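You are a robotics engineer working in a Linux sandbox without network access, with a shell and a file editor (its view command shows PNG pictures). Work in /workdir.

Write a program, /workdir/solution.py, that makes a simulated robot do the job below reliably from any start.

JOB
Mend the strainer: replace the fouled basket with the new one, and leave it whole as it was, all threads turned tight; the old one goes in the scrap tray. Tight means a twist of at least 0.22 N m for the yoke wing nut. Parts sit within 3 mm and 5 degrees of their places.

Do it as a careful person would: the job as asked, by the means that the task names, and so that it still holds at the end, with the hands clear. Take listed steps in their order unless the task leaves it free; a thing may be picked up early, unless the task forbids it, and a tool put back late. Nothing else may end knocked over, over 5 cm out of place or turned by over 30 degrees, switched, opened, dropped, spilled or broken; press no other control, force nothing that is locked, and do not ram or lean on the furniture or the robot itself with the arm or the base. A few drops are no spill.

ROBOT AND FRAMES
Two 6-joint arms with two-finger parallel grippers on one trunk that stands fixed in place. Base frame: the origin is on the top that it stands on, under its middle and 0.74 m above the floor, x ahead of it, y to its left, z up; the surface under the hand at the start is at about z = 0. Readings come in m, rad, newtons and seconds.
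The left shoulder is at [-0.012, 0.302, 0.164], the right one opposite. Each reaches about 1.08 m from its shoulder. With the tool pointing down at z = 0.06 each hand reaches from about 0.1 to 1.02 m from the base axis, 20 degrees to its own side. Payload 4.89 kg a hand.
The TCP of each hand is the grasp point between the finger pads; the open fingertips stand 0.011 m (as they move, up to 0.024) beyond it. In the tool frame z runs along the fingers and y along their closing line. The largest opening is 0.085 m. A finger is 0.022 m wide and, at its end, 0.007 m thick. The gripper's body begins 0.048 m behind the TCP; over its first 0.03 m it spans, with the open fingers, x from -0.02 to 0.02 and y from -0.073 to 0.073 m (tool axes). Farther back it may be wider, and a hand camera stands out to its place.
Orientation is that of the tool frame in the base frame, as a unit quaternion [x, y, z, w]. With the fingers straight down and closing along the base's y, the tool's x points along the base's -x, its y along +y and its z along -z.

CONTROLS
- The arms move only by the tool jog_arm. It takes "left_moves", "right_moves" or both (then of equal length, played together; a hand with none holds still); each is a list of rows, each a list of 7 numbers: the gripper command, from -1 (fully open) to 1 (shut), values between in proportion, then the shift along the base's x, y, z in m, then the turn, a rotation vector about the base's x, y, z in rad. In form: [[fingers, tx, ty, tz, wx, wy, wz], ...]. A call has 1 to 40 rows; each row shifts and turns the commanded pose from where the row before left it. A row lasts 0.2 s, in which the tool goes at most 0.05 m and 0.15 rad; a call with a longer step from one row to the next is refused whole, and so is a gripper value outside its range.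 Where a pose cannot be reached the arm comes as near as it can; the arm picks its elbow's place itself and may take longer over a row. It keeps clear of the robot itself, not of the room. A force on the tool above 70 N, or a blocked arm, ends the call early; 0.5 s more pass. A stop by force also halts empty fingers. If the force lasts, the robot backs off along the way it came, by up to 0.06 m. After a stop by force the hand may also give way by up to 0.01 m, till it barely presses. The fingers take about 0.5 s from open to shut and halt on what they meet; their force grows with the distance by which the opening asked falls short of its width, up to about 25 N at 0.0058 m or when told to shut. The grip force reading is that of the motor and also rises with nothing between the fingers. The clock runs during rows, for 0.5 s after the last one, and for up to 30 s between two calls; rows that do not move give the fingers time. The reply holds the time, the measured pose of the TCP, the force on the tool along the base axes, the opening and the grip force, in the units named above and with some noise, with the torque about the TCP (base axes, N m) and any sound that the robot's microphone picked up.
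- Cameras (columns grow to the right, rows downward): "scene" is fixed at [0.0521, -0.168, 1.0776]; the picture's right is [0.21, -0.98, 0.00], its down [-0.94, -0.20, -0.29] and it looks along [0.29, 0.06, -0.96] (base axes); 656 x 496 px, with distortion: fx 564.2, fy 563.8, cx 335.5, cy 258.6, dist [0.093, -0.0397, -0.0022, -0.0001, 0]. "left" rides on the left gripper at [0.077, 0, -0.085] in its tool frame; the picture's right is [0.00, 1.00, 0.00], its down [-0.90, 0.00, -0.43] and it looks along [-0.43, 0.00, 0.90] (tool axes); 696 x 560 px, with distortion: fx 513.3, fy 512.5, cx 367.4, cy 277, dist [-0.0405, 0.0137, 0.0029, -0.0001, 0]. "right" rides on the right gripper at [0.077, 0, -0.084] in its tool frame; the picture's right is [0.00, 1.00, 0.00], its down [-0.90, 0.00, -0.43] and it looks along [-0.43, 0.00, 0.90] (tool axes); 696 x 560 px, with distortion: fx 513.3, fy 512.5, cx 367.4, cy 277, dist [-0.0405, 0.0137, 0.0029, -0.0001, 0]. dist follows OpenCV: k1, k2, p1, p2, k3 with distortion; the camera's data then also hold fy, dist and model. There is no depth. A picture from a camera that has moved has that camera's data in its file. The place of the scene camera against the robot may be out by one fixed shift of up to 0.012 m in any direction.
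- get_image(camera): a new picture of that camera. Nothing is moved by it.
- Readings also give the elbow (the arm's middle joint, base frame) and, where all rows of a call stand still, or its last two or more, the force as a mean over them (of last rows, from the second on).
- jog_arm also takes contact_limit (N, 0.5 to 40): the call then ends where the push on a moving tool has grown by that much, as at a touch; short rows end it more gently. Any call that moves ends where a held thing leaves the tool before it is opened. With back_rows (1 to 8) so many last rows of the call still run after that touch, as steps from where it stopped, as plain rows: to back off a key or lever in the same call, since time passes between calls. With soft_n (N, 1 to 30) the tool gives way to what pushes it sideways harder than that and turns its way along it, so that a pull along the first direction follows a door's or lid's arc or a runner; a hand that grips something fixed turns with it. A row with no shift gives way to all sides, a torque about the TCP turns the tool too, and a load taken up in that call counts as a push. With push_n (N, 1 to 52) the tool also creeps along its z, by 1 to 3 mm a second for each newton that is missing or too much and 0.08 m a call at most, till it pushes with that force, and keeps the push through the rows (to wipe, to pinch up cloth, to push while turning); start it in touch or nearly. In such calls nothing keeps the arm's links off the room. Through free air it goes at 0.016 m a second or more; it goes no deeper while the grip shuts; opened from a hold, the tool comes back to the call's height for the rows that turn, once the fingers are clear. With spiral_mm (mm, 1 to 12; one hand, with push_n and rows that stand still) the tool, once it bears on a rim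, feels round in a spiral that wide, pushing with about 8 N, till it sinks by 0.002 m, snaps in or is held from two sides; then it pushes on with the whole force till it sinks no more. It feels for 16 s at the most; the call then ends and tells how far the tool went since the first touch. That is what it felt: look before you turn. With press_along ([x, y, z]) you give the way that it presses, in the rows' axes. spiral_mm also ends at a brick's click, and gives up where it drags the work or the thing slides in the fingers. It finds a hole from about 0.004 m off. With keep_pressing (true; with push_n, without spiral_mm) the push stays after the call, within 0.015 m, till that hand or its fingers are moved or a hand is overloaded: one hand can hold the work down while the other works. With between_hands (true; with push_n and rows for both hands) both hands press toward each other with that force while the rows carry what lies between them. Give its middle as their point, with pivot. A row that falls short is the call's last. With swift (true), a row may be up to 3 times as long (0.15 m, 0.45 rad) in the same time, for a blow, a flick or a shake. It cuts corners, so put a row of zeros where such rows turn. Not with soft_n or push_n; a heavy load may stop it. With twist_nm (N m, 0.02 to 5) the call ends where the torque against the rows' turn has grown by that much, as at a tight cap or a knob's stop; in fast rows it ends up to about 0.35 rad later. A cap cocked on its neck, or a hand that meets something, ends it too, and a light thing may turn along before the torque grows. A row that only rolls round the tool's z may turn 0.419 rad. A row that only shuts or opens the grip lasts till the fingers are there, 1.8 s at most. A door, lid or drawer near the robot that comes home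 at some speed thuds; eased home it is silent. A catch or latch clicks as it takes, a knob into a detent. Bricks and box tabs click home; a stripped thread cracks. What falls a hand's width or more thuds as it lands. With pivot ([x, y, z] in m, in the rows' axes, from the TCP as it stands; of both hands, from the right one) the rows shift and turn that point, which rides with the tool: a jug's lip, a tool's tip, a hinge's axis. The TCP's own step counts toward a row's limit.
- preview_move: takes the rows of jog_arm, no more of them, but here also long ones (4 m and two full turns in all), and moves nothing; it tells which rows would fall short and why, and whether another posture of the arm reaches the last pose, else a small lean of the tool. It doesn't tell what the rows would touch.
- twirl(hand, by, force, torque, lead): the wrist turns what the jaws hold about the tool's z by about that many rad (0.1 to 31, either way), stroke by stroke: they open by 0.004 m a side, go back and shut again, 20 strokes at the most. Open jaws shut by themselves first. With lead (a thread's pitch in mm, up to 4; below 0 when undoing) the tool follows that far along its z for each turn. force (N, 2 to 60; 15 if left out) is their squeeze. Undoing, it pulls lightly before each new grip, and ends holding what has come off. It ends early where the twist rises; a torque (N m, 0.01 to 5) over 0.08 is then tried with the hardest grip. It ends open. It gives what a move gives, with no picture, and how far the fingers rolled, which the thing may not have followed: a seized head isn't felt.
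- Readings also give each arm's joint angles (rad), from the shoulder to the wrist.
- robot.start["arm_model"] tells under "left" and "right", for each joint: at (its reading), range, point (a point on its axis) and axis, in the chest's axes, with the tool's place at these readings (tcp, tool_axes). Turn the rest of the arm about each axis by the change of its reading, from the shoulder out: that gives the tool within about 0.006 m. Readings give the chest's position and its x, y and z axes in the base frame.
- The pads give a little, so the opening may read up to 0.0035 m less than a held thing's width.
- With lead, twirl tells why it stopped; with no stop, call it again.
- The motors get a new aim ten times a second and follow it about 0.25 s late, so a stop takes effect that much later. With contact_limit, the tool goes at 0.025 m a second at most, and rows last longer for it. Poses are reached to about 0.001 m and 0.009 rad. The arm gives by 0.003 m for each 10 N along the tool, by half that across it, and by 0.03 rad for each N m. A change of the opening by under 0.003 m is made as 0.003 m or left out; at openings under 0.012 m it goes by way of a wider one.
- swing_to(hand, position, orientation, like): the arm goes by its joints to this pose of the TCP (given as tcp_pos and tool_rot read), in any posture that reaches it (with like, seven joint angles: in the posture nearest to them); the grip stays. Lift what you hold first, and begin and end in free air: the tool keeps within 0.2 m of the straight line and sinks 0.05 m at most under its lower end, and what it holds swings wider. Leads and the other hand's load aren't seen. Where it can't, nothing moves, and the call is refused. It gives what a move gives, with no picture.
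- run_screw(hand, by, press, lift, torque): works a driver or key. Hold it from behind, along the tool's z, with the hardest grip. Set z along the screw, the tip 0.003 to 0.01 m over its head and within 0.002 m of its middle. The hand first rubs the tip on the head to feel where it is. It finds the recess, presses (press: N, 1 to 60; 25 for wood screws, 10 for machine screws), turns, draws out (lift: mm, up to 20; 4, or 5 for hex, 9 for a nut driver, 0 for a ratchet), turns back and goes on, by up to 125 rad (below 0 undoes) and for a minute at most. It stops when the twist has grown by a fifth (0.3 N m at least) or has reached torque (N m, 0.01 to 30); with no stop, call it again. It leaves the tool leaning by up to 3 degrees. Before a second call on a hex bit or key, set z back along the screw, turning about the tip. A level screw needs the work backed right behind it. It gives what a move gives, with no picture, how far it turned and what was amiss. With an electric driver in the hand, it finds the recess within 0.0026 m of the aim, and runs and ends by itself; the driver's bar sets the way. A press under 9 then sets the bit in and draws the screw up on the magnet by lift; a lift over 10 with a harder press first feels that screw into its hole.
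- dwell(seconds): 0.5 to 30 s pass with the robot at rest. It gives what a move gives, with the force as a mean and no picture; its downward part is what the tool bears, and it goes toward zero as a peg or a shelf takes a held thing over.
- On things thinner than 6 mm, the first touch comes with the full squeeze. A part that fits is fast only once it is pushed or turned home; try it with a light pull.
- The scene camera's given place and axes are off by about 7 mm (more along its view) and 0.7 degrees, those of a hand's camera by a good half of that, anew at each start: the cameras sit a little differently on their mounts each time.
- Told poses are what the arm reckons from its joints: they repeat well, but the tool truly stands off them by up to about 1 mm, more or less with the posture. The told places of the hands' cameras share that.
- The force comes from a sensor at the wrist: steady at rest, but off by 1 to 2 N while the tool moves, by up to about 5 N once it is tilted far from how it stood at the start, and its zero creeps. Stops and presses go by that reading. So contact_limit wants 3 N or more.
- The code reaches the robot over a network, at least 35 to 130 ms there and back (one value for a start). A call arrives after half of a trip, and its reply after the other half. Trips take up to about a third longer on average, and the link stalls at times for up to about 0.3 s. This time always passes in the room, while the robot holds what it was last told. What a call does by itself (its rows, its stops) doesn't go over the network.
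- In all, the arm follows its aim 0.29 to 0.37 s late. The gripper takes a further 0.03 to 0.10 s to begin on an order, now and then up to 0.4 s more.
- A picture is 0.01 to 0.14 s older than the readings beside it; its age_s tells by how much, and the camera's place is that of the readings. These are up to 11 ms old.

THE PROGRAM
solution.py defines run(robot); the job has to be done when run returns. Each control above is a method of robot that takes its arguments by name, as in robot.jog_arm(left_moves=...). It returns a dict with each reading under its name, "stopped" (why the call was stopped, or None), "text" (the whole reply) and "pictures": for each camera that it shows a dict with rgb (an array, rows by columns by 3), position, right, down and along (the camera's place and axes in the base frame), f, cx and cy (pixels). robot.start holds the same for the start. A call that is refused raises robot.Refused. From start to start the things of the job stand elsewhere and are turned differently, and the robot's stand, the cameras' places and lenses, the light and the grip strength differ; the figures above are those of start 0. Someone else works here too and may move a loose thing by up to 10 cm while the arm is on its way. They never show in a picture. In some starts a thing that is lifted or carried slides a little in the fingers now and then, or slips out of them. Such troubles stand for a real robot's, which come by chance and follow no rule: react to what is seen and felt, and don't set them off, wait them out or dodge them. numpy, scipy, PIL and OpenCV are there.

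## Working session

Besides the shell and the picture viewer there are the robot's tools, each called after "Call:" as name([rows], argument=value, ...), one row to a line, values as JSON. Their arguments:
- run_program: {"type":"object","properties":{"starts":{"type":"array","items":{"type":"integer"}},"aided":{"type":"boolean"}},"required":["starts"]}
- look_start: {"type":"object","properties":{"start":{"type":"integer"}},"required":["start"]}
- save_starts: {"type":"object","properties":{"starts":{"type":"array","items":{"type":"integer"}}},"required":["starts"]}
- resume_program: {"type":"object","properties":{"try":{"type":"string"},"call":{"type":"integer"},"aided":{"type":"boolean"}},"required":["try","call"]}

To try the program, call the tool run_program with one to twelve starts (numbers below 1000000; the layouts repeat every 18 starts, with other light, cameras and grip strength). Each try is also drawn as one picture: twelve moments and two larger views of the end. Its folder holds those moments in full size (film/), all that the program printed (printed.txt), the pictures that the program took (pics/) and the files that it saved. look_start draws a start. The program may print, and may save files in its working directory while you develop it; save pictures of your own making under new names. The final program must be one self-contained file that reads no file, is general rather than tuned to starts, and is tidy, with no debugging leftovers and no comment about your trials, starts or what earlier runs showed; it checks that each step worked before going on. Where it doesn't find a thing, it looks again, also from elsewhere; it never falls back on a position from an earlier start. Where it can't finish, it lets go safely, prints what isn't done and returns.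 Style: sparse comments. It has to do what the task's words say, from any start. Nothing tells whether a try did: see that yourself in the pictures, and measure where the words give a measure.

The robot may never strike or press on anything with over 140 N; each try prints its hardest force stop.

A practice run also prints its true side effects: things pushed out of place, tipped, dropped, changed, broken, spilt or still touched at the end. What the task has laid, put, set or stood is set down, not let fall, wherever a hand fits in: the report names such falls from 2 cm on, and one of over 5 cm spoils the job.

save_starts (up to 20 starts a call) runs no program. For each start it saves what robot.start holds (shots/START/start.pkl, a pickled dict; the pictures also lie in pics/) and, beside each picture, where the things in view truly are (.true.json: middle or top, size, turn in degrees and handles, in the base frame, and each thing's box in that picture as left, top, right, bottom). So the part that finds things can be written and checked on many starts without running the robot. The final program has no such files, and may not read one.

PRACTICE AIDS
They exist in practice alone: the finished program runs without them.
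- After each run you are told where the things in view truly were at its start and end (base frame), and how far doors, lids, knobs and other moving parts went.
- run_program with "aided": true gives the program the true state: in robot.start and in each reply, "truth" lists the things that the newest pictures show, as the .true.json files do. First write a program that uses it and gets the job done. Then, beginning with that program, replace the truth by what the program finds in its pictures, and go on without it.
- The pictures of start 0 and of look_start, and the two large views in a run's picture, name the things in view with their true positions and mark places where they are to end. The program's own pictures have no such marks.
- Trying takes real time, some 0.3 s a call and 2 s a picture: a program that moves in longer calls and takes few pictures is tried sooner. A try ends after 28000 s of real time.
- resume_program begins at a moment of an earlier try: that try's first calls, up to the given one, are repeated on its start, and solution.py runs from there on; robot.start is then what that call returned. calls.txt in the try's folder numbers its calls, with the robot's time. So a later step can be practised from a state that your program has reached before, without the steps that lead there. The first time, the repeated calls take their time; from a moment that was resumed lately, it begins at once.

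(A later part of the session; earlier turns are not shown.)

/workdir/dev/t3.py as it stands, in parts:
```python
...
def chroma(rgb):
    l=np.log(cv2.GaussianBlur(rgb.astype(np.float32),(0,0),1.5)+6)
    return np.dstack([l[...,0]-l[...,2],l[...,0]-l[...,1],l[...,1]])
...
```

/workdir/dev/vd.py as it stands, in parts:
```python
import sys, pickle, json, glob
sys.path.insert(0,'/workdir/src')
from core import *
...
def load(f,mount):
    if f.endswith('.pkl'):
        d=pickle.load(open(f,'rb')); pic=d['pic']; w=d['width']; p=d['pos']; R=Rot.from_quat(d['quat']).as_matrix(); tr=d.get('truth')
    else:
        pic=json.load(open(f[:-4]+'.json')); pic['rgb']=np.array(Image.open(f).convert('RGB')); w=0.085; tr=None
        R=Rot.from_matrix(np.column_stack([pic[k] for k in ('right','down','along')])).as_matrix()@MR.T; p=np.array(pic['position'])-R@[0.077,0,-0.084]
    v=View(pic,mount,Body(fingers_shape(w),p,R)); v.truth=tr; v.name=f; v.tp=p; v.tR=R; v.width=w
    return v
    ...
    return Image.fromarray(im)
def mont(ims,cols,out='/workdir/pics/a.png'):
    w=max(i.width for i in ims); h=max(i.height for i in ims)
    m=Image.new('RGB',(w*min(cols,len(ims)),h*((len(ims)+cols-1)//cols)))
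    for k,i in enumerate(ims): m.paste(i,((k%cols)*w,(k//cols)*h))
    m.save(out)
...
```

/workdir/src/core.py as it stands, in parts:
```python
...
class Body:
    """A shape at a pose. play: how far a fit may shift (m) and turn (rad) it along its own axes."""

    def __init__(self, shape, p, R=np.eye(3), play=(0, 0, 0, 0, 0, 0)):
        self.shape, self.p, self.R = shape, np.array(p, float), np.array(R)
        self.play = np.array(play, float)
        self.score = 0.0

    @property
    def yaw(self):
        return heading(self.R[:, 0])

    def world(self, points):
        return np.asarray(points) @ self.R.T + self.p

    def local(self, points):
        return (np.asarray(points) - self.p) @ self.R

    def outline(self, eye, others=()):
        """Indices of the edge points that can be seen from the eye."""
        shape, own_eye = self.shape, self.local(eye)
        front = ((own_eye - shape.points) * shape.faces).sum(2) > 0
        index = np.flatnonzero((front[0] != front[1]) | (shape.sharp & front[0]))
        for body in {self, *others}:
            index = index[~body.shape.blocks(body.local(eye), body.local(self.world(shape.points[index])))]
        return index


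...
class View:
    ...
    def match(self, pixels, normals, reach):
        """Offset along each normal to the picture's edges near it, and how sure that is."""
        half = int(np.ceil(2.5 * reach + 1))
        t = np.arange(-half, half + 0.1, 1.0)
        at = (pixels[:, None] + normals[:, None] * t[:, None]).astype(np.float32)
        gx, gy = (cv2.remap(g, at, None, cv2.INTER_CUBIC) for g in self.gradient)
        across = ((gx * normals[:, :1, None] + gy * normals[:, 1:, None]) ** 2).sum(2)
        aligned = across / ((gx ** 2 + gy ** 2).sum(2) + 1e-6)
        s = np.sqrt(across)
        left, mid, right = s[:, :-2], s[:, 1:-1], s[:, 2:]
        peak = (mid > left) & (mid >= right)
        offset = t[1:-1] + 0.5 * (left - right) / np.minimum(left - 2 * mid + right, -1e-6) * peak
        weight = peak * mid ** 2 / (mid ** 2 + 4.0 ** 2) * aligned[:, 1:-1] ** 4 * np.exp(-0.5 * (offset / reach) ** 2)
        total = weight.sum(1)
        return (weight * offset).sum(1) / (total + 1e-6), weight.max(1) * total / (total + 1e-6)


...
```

```bash
cd /workdir && mv src/core.py dev/core.py && sed -i "s#/workdir/src#/workdir/dev#" dev/vd.py && cat > src/a_vision.py <<'E'
"""Mends the strainer: opens it, swaps the basket, closes it and tightens both wing nuts.

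The right hand does the work. Every part is located by fitting its shape to the hand camera's pictures.
"""
from functools import cached_property

import cv2
import numpy as np
from scipy.spatial import ConvexHull
from scipy.spatial.transform import Rotation as Rot

MM = 0.001
PI = np.pi
UP = np.array([0.0, 0.0, 1.0])
DOWN = np.diag([-1.0, 1.0, -1.0])
TABLE, STEEL, BRONZE, BRASS, RED, GRIME = range(6)


def turn(*vector):
    return Rot.from_rotvec(np.ravel(vector)).as_matrix()


def rotvec(matrix):
    return Rot.from_matrix(matrix).as_rotvec()


def wrap(angle, period=2 * PI):
    return (angle + period / 2) % period - period / 2


def heading(vector):
    return np.arctan2(vector[1], vector[0])


def norm(vector):
    return np.linalg.norm(vector, axis=-1)


def spread(weights, count):
    """Indices drawn evenly in proportion to the weights."""
    total = np.cumsum(weights)
    return np.searchsorted(total, (np.arange(count) + 0.5) / count * total[-1])


# ---------------------------------------------------------------- shapes (mm)

def lathe(*profile, x=0.0, sides=48):
    a = np.arange(sides) * 2 * PI / sides
    return np.vstack([np.c_[x + r * np.cos(a), r * np.sin(a), np.full(sides, z)] for r, z in profile])


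def box(xs, ys, zs):
    return np.array([(x, y, z) for x in xs for y in ys for z in zs], float)


class Shape:
    """Convex solids, as (colour, corners), with points sampled on their edges and faces.

    rings are further edges (x, radius, z, facing up or down); hidden solids only block the view."""

    def __init__(self, solids=(), rings=(), hidden=(), step=2.0):
        self.solids = solids
        edges, planes, skin, colours = [], [], [np.zeros((0, 3))], []
        rng = np.random.default_rng(0)
        for i, (colour, corners) in enumerate([*solids, *((None, h) for h in hidden)]):
            hull = ConvexHull(corners)
            planes.append(np.unique(hull.equations.round(5), axis=0) * [1, 1, 1, MM])
            normals = hull.equations[:, :3]
            for face, corner in np.argwhere(hull.neighbors > np.arange(len(normals))[:, None]):
                pair = normals[[face, hull.neighbors[face, corner]]]
                if i < len(solids) and pair[0] @ pair[1] < 0.9999:
                    edges.append([*corners[np.delete(hull.simplices[face], corner)], *pair])
            if colour is not None:
                faces = corners[hull.simplices]
                area = norm(np.cross(faces[:, 1] - faces[:, 0], faces[:, 2] - faces[:, 0]))
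                faces = faces[spread(area, int(hull.area / (3 * step) ** 2) + 1)]
                skin.append((faces * rng.dirichlet([1, 1, 1], len(faces))[..., None]).sum(1))
                colours += [colour] * len(faces)
        for x, radius, z, facing in rings:
            ring = lathe((radius, z), x=x)
            edges += [[a, b, facing * UP, facing * UP] for a, b in zip(ring, np.roll(ring, 1, 0))]
        self.corners = np.vstack([*(corners for _, corners in solids), *hidden]) * MM
        self.middle = (self.corners.min(0) + self.corners.max(0)) / 2
        self.planes = np.vstack(planes)
        self.first_plane = np.cumsum([0] + [len(p) for p in planes[:-1]])
        self.skin, self.colours = np.vstack(skin) * MM, np.array(colours, int)
        a, b, n1, n2 = np.reshape(edges, (-1, 4, 3)).transpose(1, 0, 2)
        length = norm(b - a)
        count = np.maximum(1, np.round(length / step)).astype(int)
        edge = np.repeat(np.arange(len(a)), count)
        along = (np.arange(len(edge)) - (np.cumsum(count) - count)[edge] + 0.5) / count[edge]
        self.points = (a[edge] + (b - a)[edge] * along[:, None]) * MM
        self.strokes = ((b - a) / count[:, None])[edge] * MM
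        self.faces = np.stack([n1[edge], n2[edge]])
        bend = (n1 * n2).sum(1)
        self.sharp = ((bend < 0.9) | (bend > 0.9999))[edge]

    def blocks(self, eye, points):
        """Which rays from the eye to the points pass through the shape, in its own frame."""
        start = self.planes[:, :3] @ eye + self.planes[:, 3] + 0.15 * MM
        slope = (points - eye) @ self.planes[:, :3].T + 1e-12
        t = -start / slope
        enter = np.maximum.reduceat(np.where(slope < 0, t, 0), self.first_plane, axis=1)
        leave = np.minimum.reduceat(np.where(slope > 0, t, 1), self.first_plane, axis=1)
        return (enter < np.minimum(leave, 1)).any(1)


class Body:
    """A shape at a pose. play: how far a fit may shift (m) and turn (rad) it along its own axes."""

    def __init__(self, shape, p, R=np.eye(3), play=np.zeros(6)):
        self.shape, self.p, self.R, self.play = shape, np.array(p, float), np.array(R), np.array(play, float)
        self.score = self.seen = 0.0

    @property
    def yaw(self):
        return heading(self.R[:, 0])

    @property
    def middle(self):
        return self.world(self.shape.middle)

    @property
    def tilt(self):
        return np.arccos(np.clip(self.R[2, 2], -1, 1))

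    def world(self, points):
        return np.asarray(points) @ self.R.T + self.p

    def local(self, points):
        return (np.asarray(points) - self.p) @ self.R

    def moved(self, shift=0.0, spin=np.eye(3)):
        """A copy, turned about its middle and shifted."""
        R = spin @ self.R
        return Body(self.shape, self.middle + shift - R @ self.shape.middle, R, self.play)


STUD_X, STUD_TOP = 58, 188
WING = np.array([(x, y, z) for y in (-2.3, 2.3)
                 for x, z in ((7, 1.5), (19.3, 10.4), (20.8, 19), (18.1, 23), (12.5, 23), (7, 12))])
NUT = Shape([(BRASS, lathe((9, 0), (9, 11.7))), (BRASS, WING), (BRASS, WING * [-1, 1, 1])],
            [(0, 4.4, 11.7, 1), (0, 4.4, 0, -1)], step=1.0)
YOKE = Shape([(STEEL, box((-72, 72), (-11, 11), (0, 11.8)))],
             [(x, 5.1, z, facing) for x in (-STUD_X, STUD_X) for z, facing in ((11.8, 1), (0, -1))], step=1.5)
LID = Shape([(BRONZE, lathe((44, 6), (44, 12.5))), (BRONZE, lathe((24, 35), (24, 38.5), (22.6, 40)))],
            hidden=[lathe((22, 12), (22, 35), sides=16), lathe((30.5, 0), (30.5, 6), sides=16)])
TAB = box((-13, 13), (-3.6, 3.6), (90, 120.7))
BASKET = Shape([(STEEL, lathe((28.3, 0), (28.3, 85))), (STEEL, lathe((28.8, 85), (28.8, 90))), (STEEL, TAB),
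                (None, box((-26, 26), (-4, 4), (88, 90)))], [(0, 26, 90, 1)])
FOULED = Shape([(colour and GRIME, corners) for colour, corners in BASKET.solids], [(0, 26, 90, 1)])
STUD = Shape([(None, lathe((4, 159), (4, STUD_TOP - 1), (3.1, STUD_TOP), sides=24))], step=1.0)
POT = Shape([(None, box((-100, 100), (-65, 65), (0, 12))), (BRONZE, lathe((50, 12), (50, 20.5))),
             (BRONZE, lathe((44.2, 113.5), (44.2, 124.6)))]
            + [(None, corners + [x, 0, 0]) for x in (-STUD_X, STUD_X)
               for corners in (STUD.solids[0][1], lathe((7, 110), (7, 159), sides=24))],
            [(0, 32, 124.6, 1)],
            [lathe((37, 20), (37, 114), sides=16), box((-85, 85), (-13, 13), (45, 110))], step=3.0)
BORE = Shape(hidden=[box((32, 44), (-12, 12), (20, 124.6)) @ turn(0, 0, a) for a in np.arange(12) * PI / 6])
TRAY = Shape([(RED, box((-85, 85), (-75, 75), (0, 30)))], step=4.0)
STRAINER = Shape([*POT.solids, *((colour, corners + [x, 0, z]) for shape, x, z in (
    (LID, 0, 119), (YOKE, 0, 159), (NUT, STUD_X, 171), (NUT, -STUD_X, 171)) for colour, corners in shape.solids)],
    hidden=[lathe((37, 20), (37, 114), sides=16)], step=3.0)


def fingertip(width):
    """How far the fingers reach beyond the TCP at this opening."""
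    return np.interp(width, [0.020, 0.042, 0.060, 0.085], [0.0245, 0.0227, 0.0195, 0.011])


def fingers(width):
    y, tip = width / 2 / MM, fingertip(width) / MM
    finger = [box((-11.5, 11.5), (y - 0.3, y + 8.5), (tip - 39, tip + 0.5)),
              np.vstack([box((-10, 10), (y + 7, y + 13), [tip - 5]),
                         box((-16, 16), (y + 5, y + 22), (tip - 38, tip - 60))]),
              np.vstack([box((-21, 21), (y + 4, y + 22), [tip - 42]),
                         box((-21, 21), (y / 2 + 4, y / 2 + 55), [-65])])]
    return Shape(hidden=[corners * [1, side, 1] for corners in finger for side in (1, -1)])


# ---------------------------------------------------------------- seeing

class Camera:
    """What is learnt about the hand camera: the error of its told place, and the table's colour in it."""

    def __init__(self):
        self.error = np.zeros(6)
        self.table = None


class View:
    def __init__(self, picture, camera, hand):
        self.camera, self.hand, self.rgb = camera, hand, picture['rgb']
        self.told_p = np.array(picture['position'])
        self.told_R = turn(rotvec(np.column_stack([picture[axis] for axis in ('right', 'down', 'along')])))
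        self.focal = np.array([picture['f'], picture.get('fy', picture['f'])])
        self.centre = np.array([picture['cx'], picture['cy']])
        self.dist = np.array(picture.get('dist', np.zeros(5)), float)
        self.size = np.array(self.rgb.shape[1::-1])
        r, g, b = cv2.split(self.rgb.astype(np.float32) * np.float32(120 / max(np.median(self.rgb), 20)))
        layers = [cv2.GaussianBlur(c, (0, 0), blur) for c, blur in (((r + g + b) / 3, 0.7), (r - b, 1), (r - g, 1))]
        self.gradient = [cv2.merge([cv2.Scharr(c, cv2.CV_32F, dx, 1 - dx, scale=1 / 32) for c in layers])
                         for dx in (1, 0)]
        r, g, b = cv2.split(np.log(cv2.GaussianBlur(self.rgb.astype(np.float32), (0, 0), 1.5) + 6))
        self.chroma = np.dstack([r - b, r - g])

    @property
    def p(self):
        return self.told_p + self.told_R @ self.camera.error[:3]

    @property
    def R(self):
        return self.told_R @ turn(self.camera.error[3:])

    @cached_property
    def colours(self):
        """One mask for each of the named colours, judged against the table's."""
        warm, red = np.moveaxis(self.chroma - self.camera.table, 2, 0)
        return np.stack([(abs(warm) < 0.13) & (abs(red) < 0.06),
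                         (warm < -0.09) & (warm > -0.55),
                         (warm > 0.25) & (red > 0.28 * warm) & (red < 0.65 * warm),
                         (warm > 0.3) & (red < 0.4 * warm),
                         (red > 0.35) & (red > 0.8 * warm),
                         (warm > -0.3) & (red < 0.4) & (self.rgb.mean(2) < 0.65 * np.median(self.rgb))])

    @cached_property
    def lines(self):
        """For eight directions, whether an edge with that normal runs near each pixel."""
        maps = []
        for a in np.arange(8) * PI / 8:
            strength, aligned = across(*self.gradient, np.float32(np.cos(a)), np.float32(np.sin(a)))
            maps.append(cv2.dilate(clearness(strength, aligned), np.ones((5, 5))))
        return np.stack([cv2.blur(maps[i] * (1 - 0.6 * maps[i - 4]), (5, 5)) for i in range(8)])

    def project(self, points):
        c = (points - self.p) @ self.R
        x, y = np.moveaxis(np.clip(c[..., :2] / np.maximum(c[..., 2:], 0.01), -1.2, 1.2), -1, 0)
        k1, k2, p1, p2, k3 = self.dist
        r2 = x * x + y * y
        radial = 1 + r2 * (k1 + r2 * (k2 + r2 * k3))
        return self.centre + self.focal * np.stack([x * radial + 2 * p1 * x * y + p2 * (r2 + 2 * x * x),
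                                                    y * radial + 2 * p2 * x * y + p1 * (r2 + 2 * y * y)], -1)

    def inside(self, pixels):
        return ((pixels > 4) & (pixels < self.size - 5)).all(-1)

    def sample(self, maps, layers, pixels, outside=0.0):
        x, y = np.moveaxis(np.clip(pixels + 0.5, 0, self.size - 1).astype(int), -1, 0)
        return np.where(self.inside(pixels), maps[layers, y, x], outside)

    def visible(self, points, bodies):
        """Indices of the points that none of the bodies hides."""
        index = np.arange(len(points))
        for body in bodies:
            index = index[~body.shape.blocks(body.local(self.p), body.local(points[index]))]
        return index

    def edges(self, body, others):
        """The body's unhidden edge points: own coordinates, pixel, normal in the picture, length in pixels."""
        shape = body.shape
        front = ((body.local(self.p) - shape.points) * shape.faces).sum(2) > 0
        index = np.flatnonzero((front[0] != front[1]) | (shape.sharp & front[0]))
        index = index[self.visible(body.world(shape.points[index]), {body, *others})]
        points = shape.points[index]
        pixels = self.project(body.world(points))
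        stroke = self.project(body.world(points + shape.strokes[index])) - pixels
        length = norm(stroke) + 1e-9
        return points, pixels, stroke[:, ::-1] * [1, -1] / length[:, None], length

    def match(self, pixels, normals, reach):
        """Offset along each normal to the picture's edges near it, and how sure that is."""
        t = np.arange(-int(2.5 * reach + 2), int(2.5 * reach + 2) + 1)
        at = (pixels[:, None] + normals[:, None] * t[:, None]).astype(np.float32)
        strength, aligned = across(*(cv2.remap(g, at, None, cv2.INTER_CUBIC) for g in self.gradient),
                                   normals[:, :1, None], normals[:, 1:, None])
        left, mid, right = strength[:, :-2], strength[:, 1:-1], strength[:, 2:]
        peak = (mid > left) & (mid >= right)
        offset = t[1:-1] + 0.5 * peak * (left - right) / np.minimum(left - 2 * mid + right, -1e-6)
        weight = peak * clearness(mid, aligned[:, 1:-1]) * np.exp(-0.5 * (offset / reach) ** 2)
        return (weight * offset).sum(1) / (weight.sum(1) + 1e-6), weight.max(1)

    def tint(self, body, others=()):
        """The share of the body's visible surface that has the right colour."""
        points = body.world(body.shape.skin)
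        index = self.visible(points, {body, self.hand, *others})
        pixels = self.project(points[index])
        return self.sample(self.colours, body.shape.colours[index], pixels).sum() / (self.inside(pixels).sum() + 2)


def across(gx, gy, nx, ny):
    """The colour gradient along a normal, and the share of the whole gradient that this is."""
    square = ((gx * nx + gy * ny) ** 2).sum(-1)
    return np.sqrt(square), square / ((gx * gx + gy * gy).sum(-1) + 1e-6)


def clearness(strength, aligned):
    return strength ** 2 / (strength ** 2 + 16) * aligned ** 4


def refine(views, bodies, others=(), reach=5.0, camera_play=np.zeros(6)):
    """Fits the bodies, and with camera_play the camera's error, to the edges in the views."""
    camera = views[0].camera
    play = np.concatenate([*(body.play for body in bodies), camera_play])
    free = np.flatnonzero(play)
    moved = np.zeros(len(play))
    for width in [*np.geomspace(reach, 1, 7), 1, 1]:
        H, g = np.zeros((len(play), len(play))), np.zeros(len(play))
        for i, body in enumerate(bodies):
            found = body.seen = 0.0
            for view in views:
                edges = view.edges(body, [view.hand, *bodies, *others])
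                points, pixels, normals, length = (e[view.inside(edges[1])] for e in edges)
                if len(points) < 3:
                    continue
                offset, sure = view.match(pixels, normals, width)
                c = (body.world(points) - view.p) @ view.R
                pull = normals * view.focal / c[:, 2:]
                pull = np.c_[pull, -(pull * c[:, :2]).sum(1) / c[:, 2]]
                own = pull @ view.R.T @ body.R
                J = np.zeros((len(points), len(play)))
                J[:, 6 * i:6 * i + 6] = np.c_[own, np.cross(points, own)]
                J[:, -6:] = -np.c_[pull, np.cross(c, pull)]
                weight = sure * length / (10 * width ** 2)
                H += J.T @ (J * weight[:, None])
                g += J.T @ (weight * offset)
                found, body.seen = found + sure @ length, body.seen + length.sum()
            body.score = found / (body.seen + 40)
        step = np.zeros(len(play))
        step[free] = np.linalg.solve(H[np.ix_(free, free)] + np.diag(play[free] ** -2),
                                     g[free] - moved[free] / play[free] ** 2)
        moved += step
        camera.error = camera.error + step[-6:]
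        for body, change in zip(bodies, step.reshape(-1, 6)):
            body.p, body.R = body.world(change[:3]), body.R @ turn(change[3:])


def search(view, guess, radius, sweep, axis=UP, others=()):
    """The body's best fit within a radius of the guess, across the axis, and turned by up to sweep about it."""
    shape = guess.shape
    pixel = max(view.p[2] - guess.middle[2], 0.08) / view.focal[0]
    plane = np.linalg.svd([axis])[2][1:]
    ticks = np.arange(-int(radius / pixel / 4), int(radius / pixel / 4) + 1) * 4 * pixel
    grid = np.stack(np.meshgrid(ticks, ticks), -1).reshape(-1, 2)
    if radius > 0.03:
        mask = cv2.dilate(view.colours[np.unique(shape.colours)].any(0).astype(np.uint8), np.ones((13, 13)))
        grid = grid[view.sample(mask[None], 0, view.project(guess.middle + grid @ plane)) > 0]
        grid = grid[view.visible(guess.middle + grid @ plane, [view.hand])]
    arm = norm((guess.world(shape.corners) - guess.middle) @ plane.T).max()
    spins = np.linspace(-sweep, sweep, int(2 * sweep * arm / pixel / 7) + 1)
    tiles = np.round(grid / 0.06)
    hits = []
    for tile in np.unique(tiles, axis=0):
        shifts = grid[(tiles == tile).all(1)]
        centre = shifts.mean(0)
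        for group in np.array_split(spins, int(sweep / 0.15) + 1):
            if not len(group):
                continue
            body = guess.moved(centre @ plane, turn(axis * group.mean()))
            points, _, normals, length = view.edges(body, others)
            skin = view.visible(body.world(shape.skin), [body, *others])
            if len(points) < 10 or len(skin) < 3:
                continue
            edge, skin = spread(length, 90), skin[spread(np.ones(len(skin)), 30)]
            points = np.vstack([points[edge], shape.skin[skin]])
            strokes = np.c_[-normals[edge, 1], normals[edge, 0]]
            for spin in group:
                body = guess.moved(centre @ plane, turn(axis * spin))
                at, *nudged = view.project(body.world(points) + np.vstack([np.zeros(3), plane * MM])[:, None])
                pixels = at + np.tensordot(shifts - centre, (nudged - at) / MM, 1)
                roll = (spin - group.mean()) * (axis @ view.R[:, 2])
                bins = np.round((heading(strokes.T) + PI / 2 + roll) * 8 / PI).astype(int) % 8
                score = (view.sample(view.lines, bins, pixels[:, :90], 0.15).mean(1)
                         * view.sample(view.colours, shape.colours[skin], pixels[:, 90:], 0.4).mean(1))
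                hits.append((score.max(), *shifts[score.argmax()], spin))
    hits = np.array(sorted(hits, reverse=True)).reshape(-1, 4)
    fits = []
    while len(hits) and len(fits) < 4:
        body = guess.moved(hits[0, 1:3] @ plane, turn(axis * hits[0, 3]))
        refine([view], [body], others, reach=4)
        body.score *= min(1.0, view.tint(body, others) / 0.7)
        fits.append(body)
        hits = hits[norm((hits[:, 1:] - hits[0, 1:]) * [1, 1, arm]) > 16 * pixel]
    return max(fits, key=lambda body: body.score * body.seen ** 0.25, default=guess.moved())
E
cat > dev/vv.py <<'E'
import sys, pickle, json, glob, time
sys.path.insert(0,'/workdir/src')
from a_vision import *
from PIL import Image, ImageDraw
np.set_printoptions(precision=4,suppress=True,linewidth=200)
MP=np.r_[.003,.003,.006,[.006]*3]
def load(f,cam):
    d=pickle.load(open(f,'rb')); pic=d['pic']; w=d['width']; p=d['pos']; R=Rot.from_quat(d['quat']).as_matrix()
    v=View(pic,cam,Body(fingers(w),p,R)); v.truth=d.get('truth'); v.name=f; v.width=w; v.d=d
    return v
def draw(v,bodies,sc=1,crop=None,text=None):
    im=cv2.resize(v.rgb,None,fx=sc,fy=sc,interpolation=cv2.INTER_CUBIC); allp=[]
    for b in bodies:
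        e=v.edges(b,[v.hand,*bodies]); _,px,n,l=(x[v.inside(e[1])] for x in e)
        if len(px)<1: continue
        o,s=v.match(px,n,1.0); allp.append(px)
        for p,q in zip(px,s):
            x,y=np.round((p+0.5)*sc-0.5).astype(int); k=2 if sc>2 else 1
            im[y:y+k,x:x+k]=(0,255,0) if q>0.3 else (255,0,255)
    im=Image.fromarray(im)
    if crop is not None:
        if len(crop)==2:
            c=np.vstack(allp) if allp else v.size[None]/2; crop=(*((c.min(0)+c.max(0))/2),*crop)
        x,y,w,h=crop
        im=im.crop((int((x-w/2)*sc),int((y-h/2)*sc),int((x-w/2)*sc)+int(w*sc),int((y-h/2)*sc)+int(h*sc)))
    if text: ImageDraw.Draw(im).text((3,3),text,fill=(255,255,0))
    return im
def mont(ims,cols,out='/workdir/pics/a.png'):
    w=max(i.width for i in ims); h=max(i.height for i in ims)
    m=Image.new('RGB',(w*min(cols,len(ims)),h*((len(ims)+cols-1)//cols)))
    for k,i in enumerate(ims): m.paste(i,((k%cols)*w,(k//cols)*h))
    m.save(out)
def truths(vs):
    T={}
    for v in vs:
        for t in v.truth:
            if 'centre' in t: T[t['name']]=t
    return T
E
cat > dev/t4.py <<'E'
from vv import *
ds=sorted(glob.glob('/workdir/runs/01[123]_start*'))[int(sys.argv[1])::2]
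for d in ds:
    cam=Camera(); vs=[load(f,cam) for f in sorted(glob.glob(d+'/v*.pkl'))]; T=truths(vs)
    cam.table=np.median(np.vstack([v.chroma[:380].reshape(-1,2) for v in vs[:2]]),0)
    line=d[-7:]
    for name,shape in (('strainer pot',STRAINER),('scrap tray',TRAY),('new basket',BASKET)):
        line+=' | '
        for v in vs[:2]:
            t0=time.time()
            b=search(v,Body(shape,[*v.p[:2],0],play=(.01,.01,.003,0,0,.2)),0.38,PI/2)
            e=norm(b.p[:2]-T[name]['centre'][:2])*1000; a=np.degrees(wrap(b.yaw-np.radians(T[name]['yaw']),PI))
            line+=f' [{b.score:.2f} {b.seen:4.0f} e{e:3.0f} a{a:3.0f} {time.time()-t0:.1f}s]'
    print(line,flush=True)
E
cd dev; export OMP_NUM_THREADS=1; (python3 t4.py 0 > o0 2>&1 & python3 t4.py 1 > o1 2>&1; wait); cat o0 o1
```

```text
start10 |  [0.48 3104 e  1 a  0 11.1s] [0.40 3527 e  2 a  0 8.9s] |  [0.00    0 e473 a 89 0.0s] [0.68  819 e  2 a  0 0.8s] |  [0.63  831 e  2 a  8 1.3s] [0.19  941 e379 a-61 1.1s]
_start3 |  [0.48 3023 e  3 a -1 9.1s] [0.56 3571 e  1 a -1 10.4s] |  [0.00  491 e526 a-51 0.1s] [0.01  502 e455 a-54 0.2s] |  [0.62  862 e  2 a -1 1.5s] [0.64  911 e  2 a  1 1.7s]
start22 |  [0.50 3110 e  5 a  0 4.6s] [0.48 3300 e  5 a -1 4.3s] |  [0.00    0 e497 a-70 0.0s] [0.66  806 e  4 a  0 1.0s] |  [0.43 1089 e  6 a -2 0.8s] [0.09 1102 e139 a 29 0.6s]
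start24 |  [0.53 3349 e  2 a -0 6.1s] [0.49 3251 e  3 a -1 6.1s] |  [0.00    0 e455 a-76 0.0s] [0.83  933 e  2 a -0 1.1s] |  [0.71  839 e  1 a  1 0.9s] [0.17 1081 e411 a 88 1.0s]
start26 |  [0.44 3467 e  4 a  0 5.2s] [0.42 3241 e  3 a -0 3.9s] |  [0.00    0 e406 a 54 0.0s] [0.86  948 e  4 a -1 1.1s] |  [0.56 1000 e  3 a -1 0.8s] [0.35  363 e  7 a-33 0.6s]
start29 |  [0.49 3698 e  2 a  1 5.0s] [0.52 2844 e  5 a  0 4.0s] |  [0.00    0 e447 a-87 0.0s] [0.80  841 e  2 a  1 0.9s] |  [0.43  351 e  1 a  3 0.8s] [0.43  628 e  2 a  2 0.6s]
start31 |  [0.46 2534 e  3 a -0 4.2s] [0.55 3684 e  3 a -0 3.3s] |  [0.00    0 e452 a-89 0.0s] [0.59  844 e  1 a -0 0.8s] |  [0.49 1027 e  4 a  2 0.6s] [0.09 1085 e235 a-59 0.5s]
start33 |  [0.46 2326 e  3 a -0 6.1s] [0.52 4081 e  1 a  0 6.9s] |  [0.01  472 e546 a-32 0.1s] [0.42  992 e  4 a  0 1.0s] |  [0.65  915 e  3 a  0 1.0s] [0.19 1022 e421 a-85 1.3s]
start35 |  [0.52 2608 e  7 a -0 4.3s] [0.42 3202 e  6 a -1 3.0s] |  [0.00    0 e474 a 73 0.0s] [0.63 1007 e  6 a  0 0.8s] |  [0.68  980 e  7 a -0 0.8s] [0.16  478 e396 a  1 0.5s]
_start2 |  [0.61 3395 e  8 a  1 11.7s] [0.53 3064 e  6 a  0 6.5s] |  [0.12  494 e 52 a 88 0.3s] [0.83  663 e  7 a  0 0.8s] |  [0.65  874 e  7 a -1 1.3s] [0.18  890 e445 a  7 0.7s]
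start19 |  [0.47 3405 e  7 a  0 8.5s] [0.48 3425 e  5 a  0 8.2s] |  [0.00    0 e507 a-54 0.0s] [0.58 1149 e  8 a -0 1.1s] |  [0.65  915 e  5 a -0 1.5s] [0.16  788 e418 a-34 1.4s]
start23 |  [0.48 3289 e  3 a  0 4.4s] [0.55 3677 e  0 a  0 3.4s] |  [0.00    0 e461 a-67 0.0s] [0.59  971 e  3 a -0 1.2s] |  [0.50  775 e  2 a  0 0.6s] [0.12  765 e305 a-83 0.4s]
start25 |  [0.42 2413 e  5 a -0 8.4s] [0.45 2081 e  6 a -0 4.5s] |  [0.00    0 e420 a-72 0.0s] [0.82  773 e  6 a  0 1.1s] |  [0.62  917 e  6 a  1 1.3s] [0.17 1060 e328 a-52 0.7s]
start27 |  [0.16 1794 e 22 a -1 4.0s] [0.41 1856 e  6 a -1 2.5s] |  [0.00    0 e431 a 64 0.0s] [0.84  966 e  4 a -0 1.1s] |  [0.65 1029 e  5 a  0 0.7s] [0.07  515 e251 a-56 0.4s]
start30 |  [0.51 3841 e  3 a  0 5.6s] [0.41 2403 e  3 a  0 4.7s] |  [0.00    0 e412 a 82 0.0s] [0.85  737 e  4 a  0 1.1s] |  [0.64  944 e  4 a -0 0.9s] [0.18 1059 e404 a 54 0.7s]
start32 |  [0.11 2575 e 53 a 90 4.0s] [0.57 4115 e  5 a  0 4.9s] |  [0.00    0 e519 a-50 0.0s] [0.57  954 e  3 a -0 0.9s] |  [0.70  921 e  4 a -1 0.6s] [0.17  555 e432 a-26 0.8s]
start34 |  [0.49 2934 e  2 a  1 3.9s] [0.48 3453 e  2 a  0 3.0s] |  [0.00    0 e433 a 87 0.0s] [0.85  756 e  3 a -1 0.9s] |  [0.50 1011 e  2 a  1 0.6s] [0.08 1083 e201 a-61 0.4s]
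```

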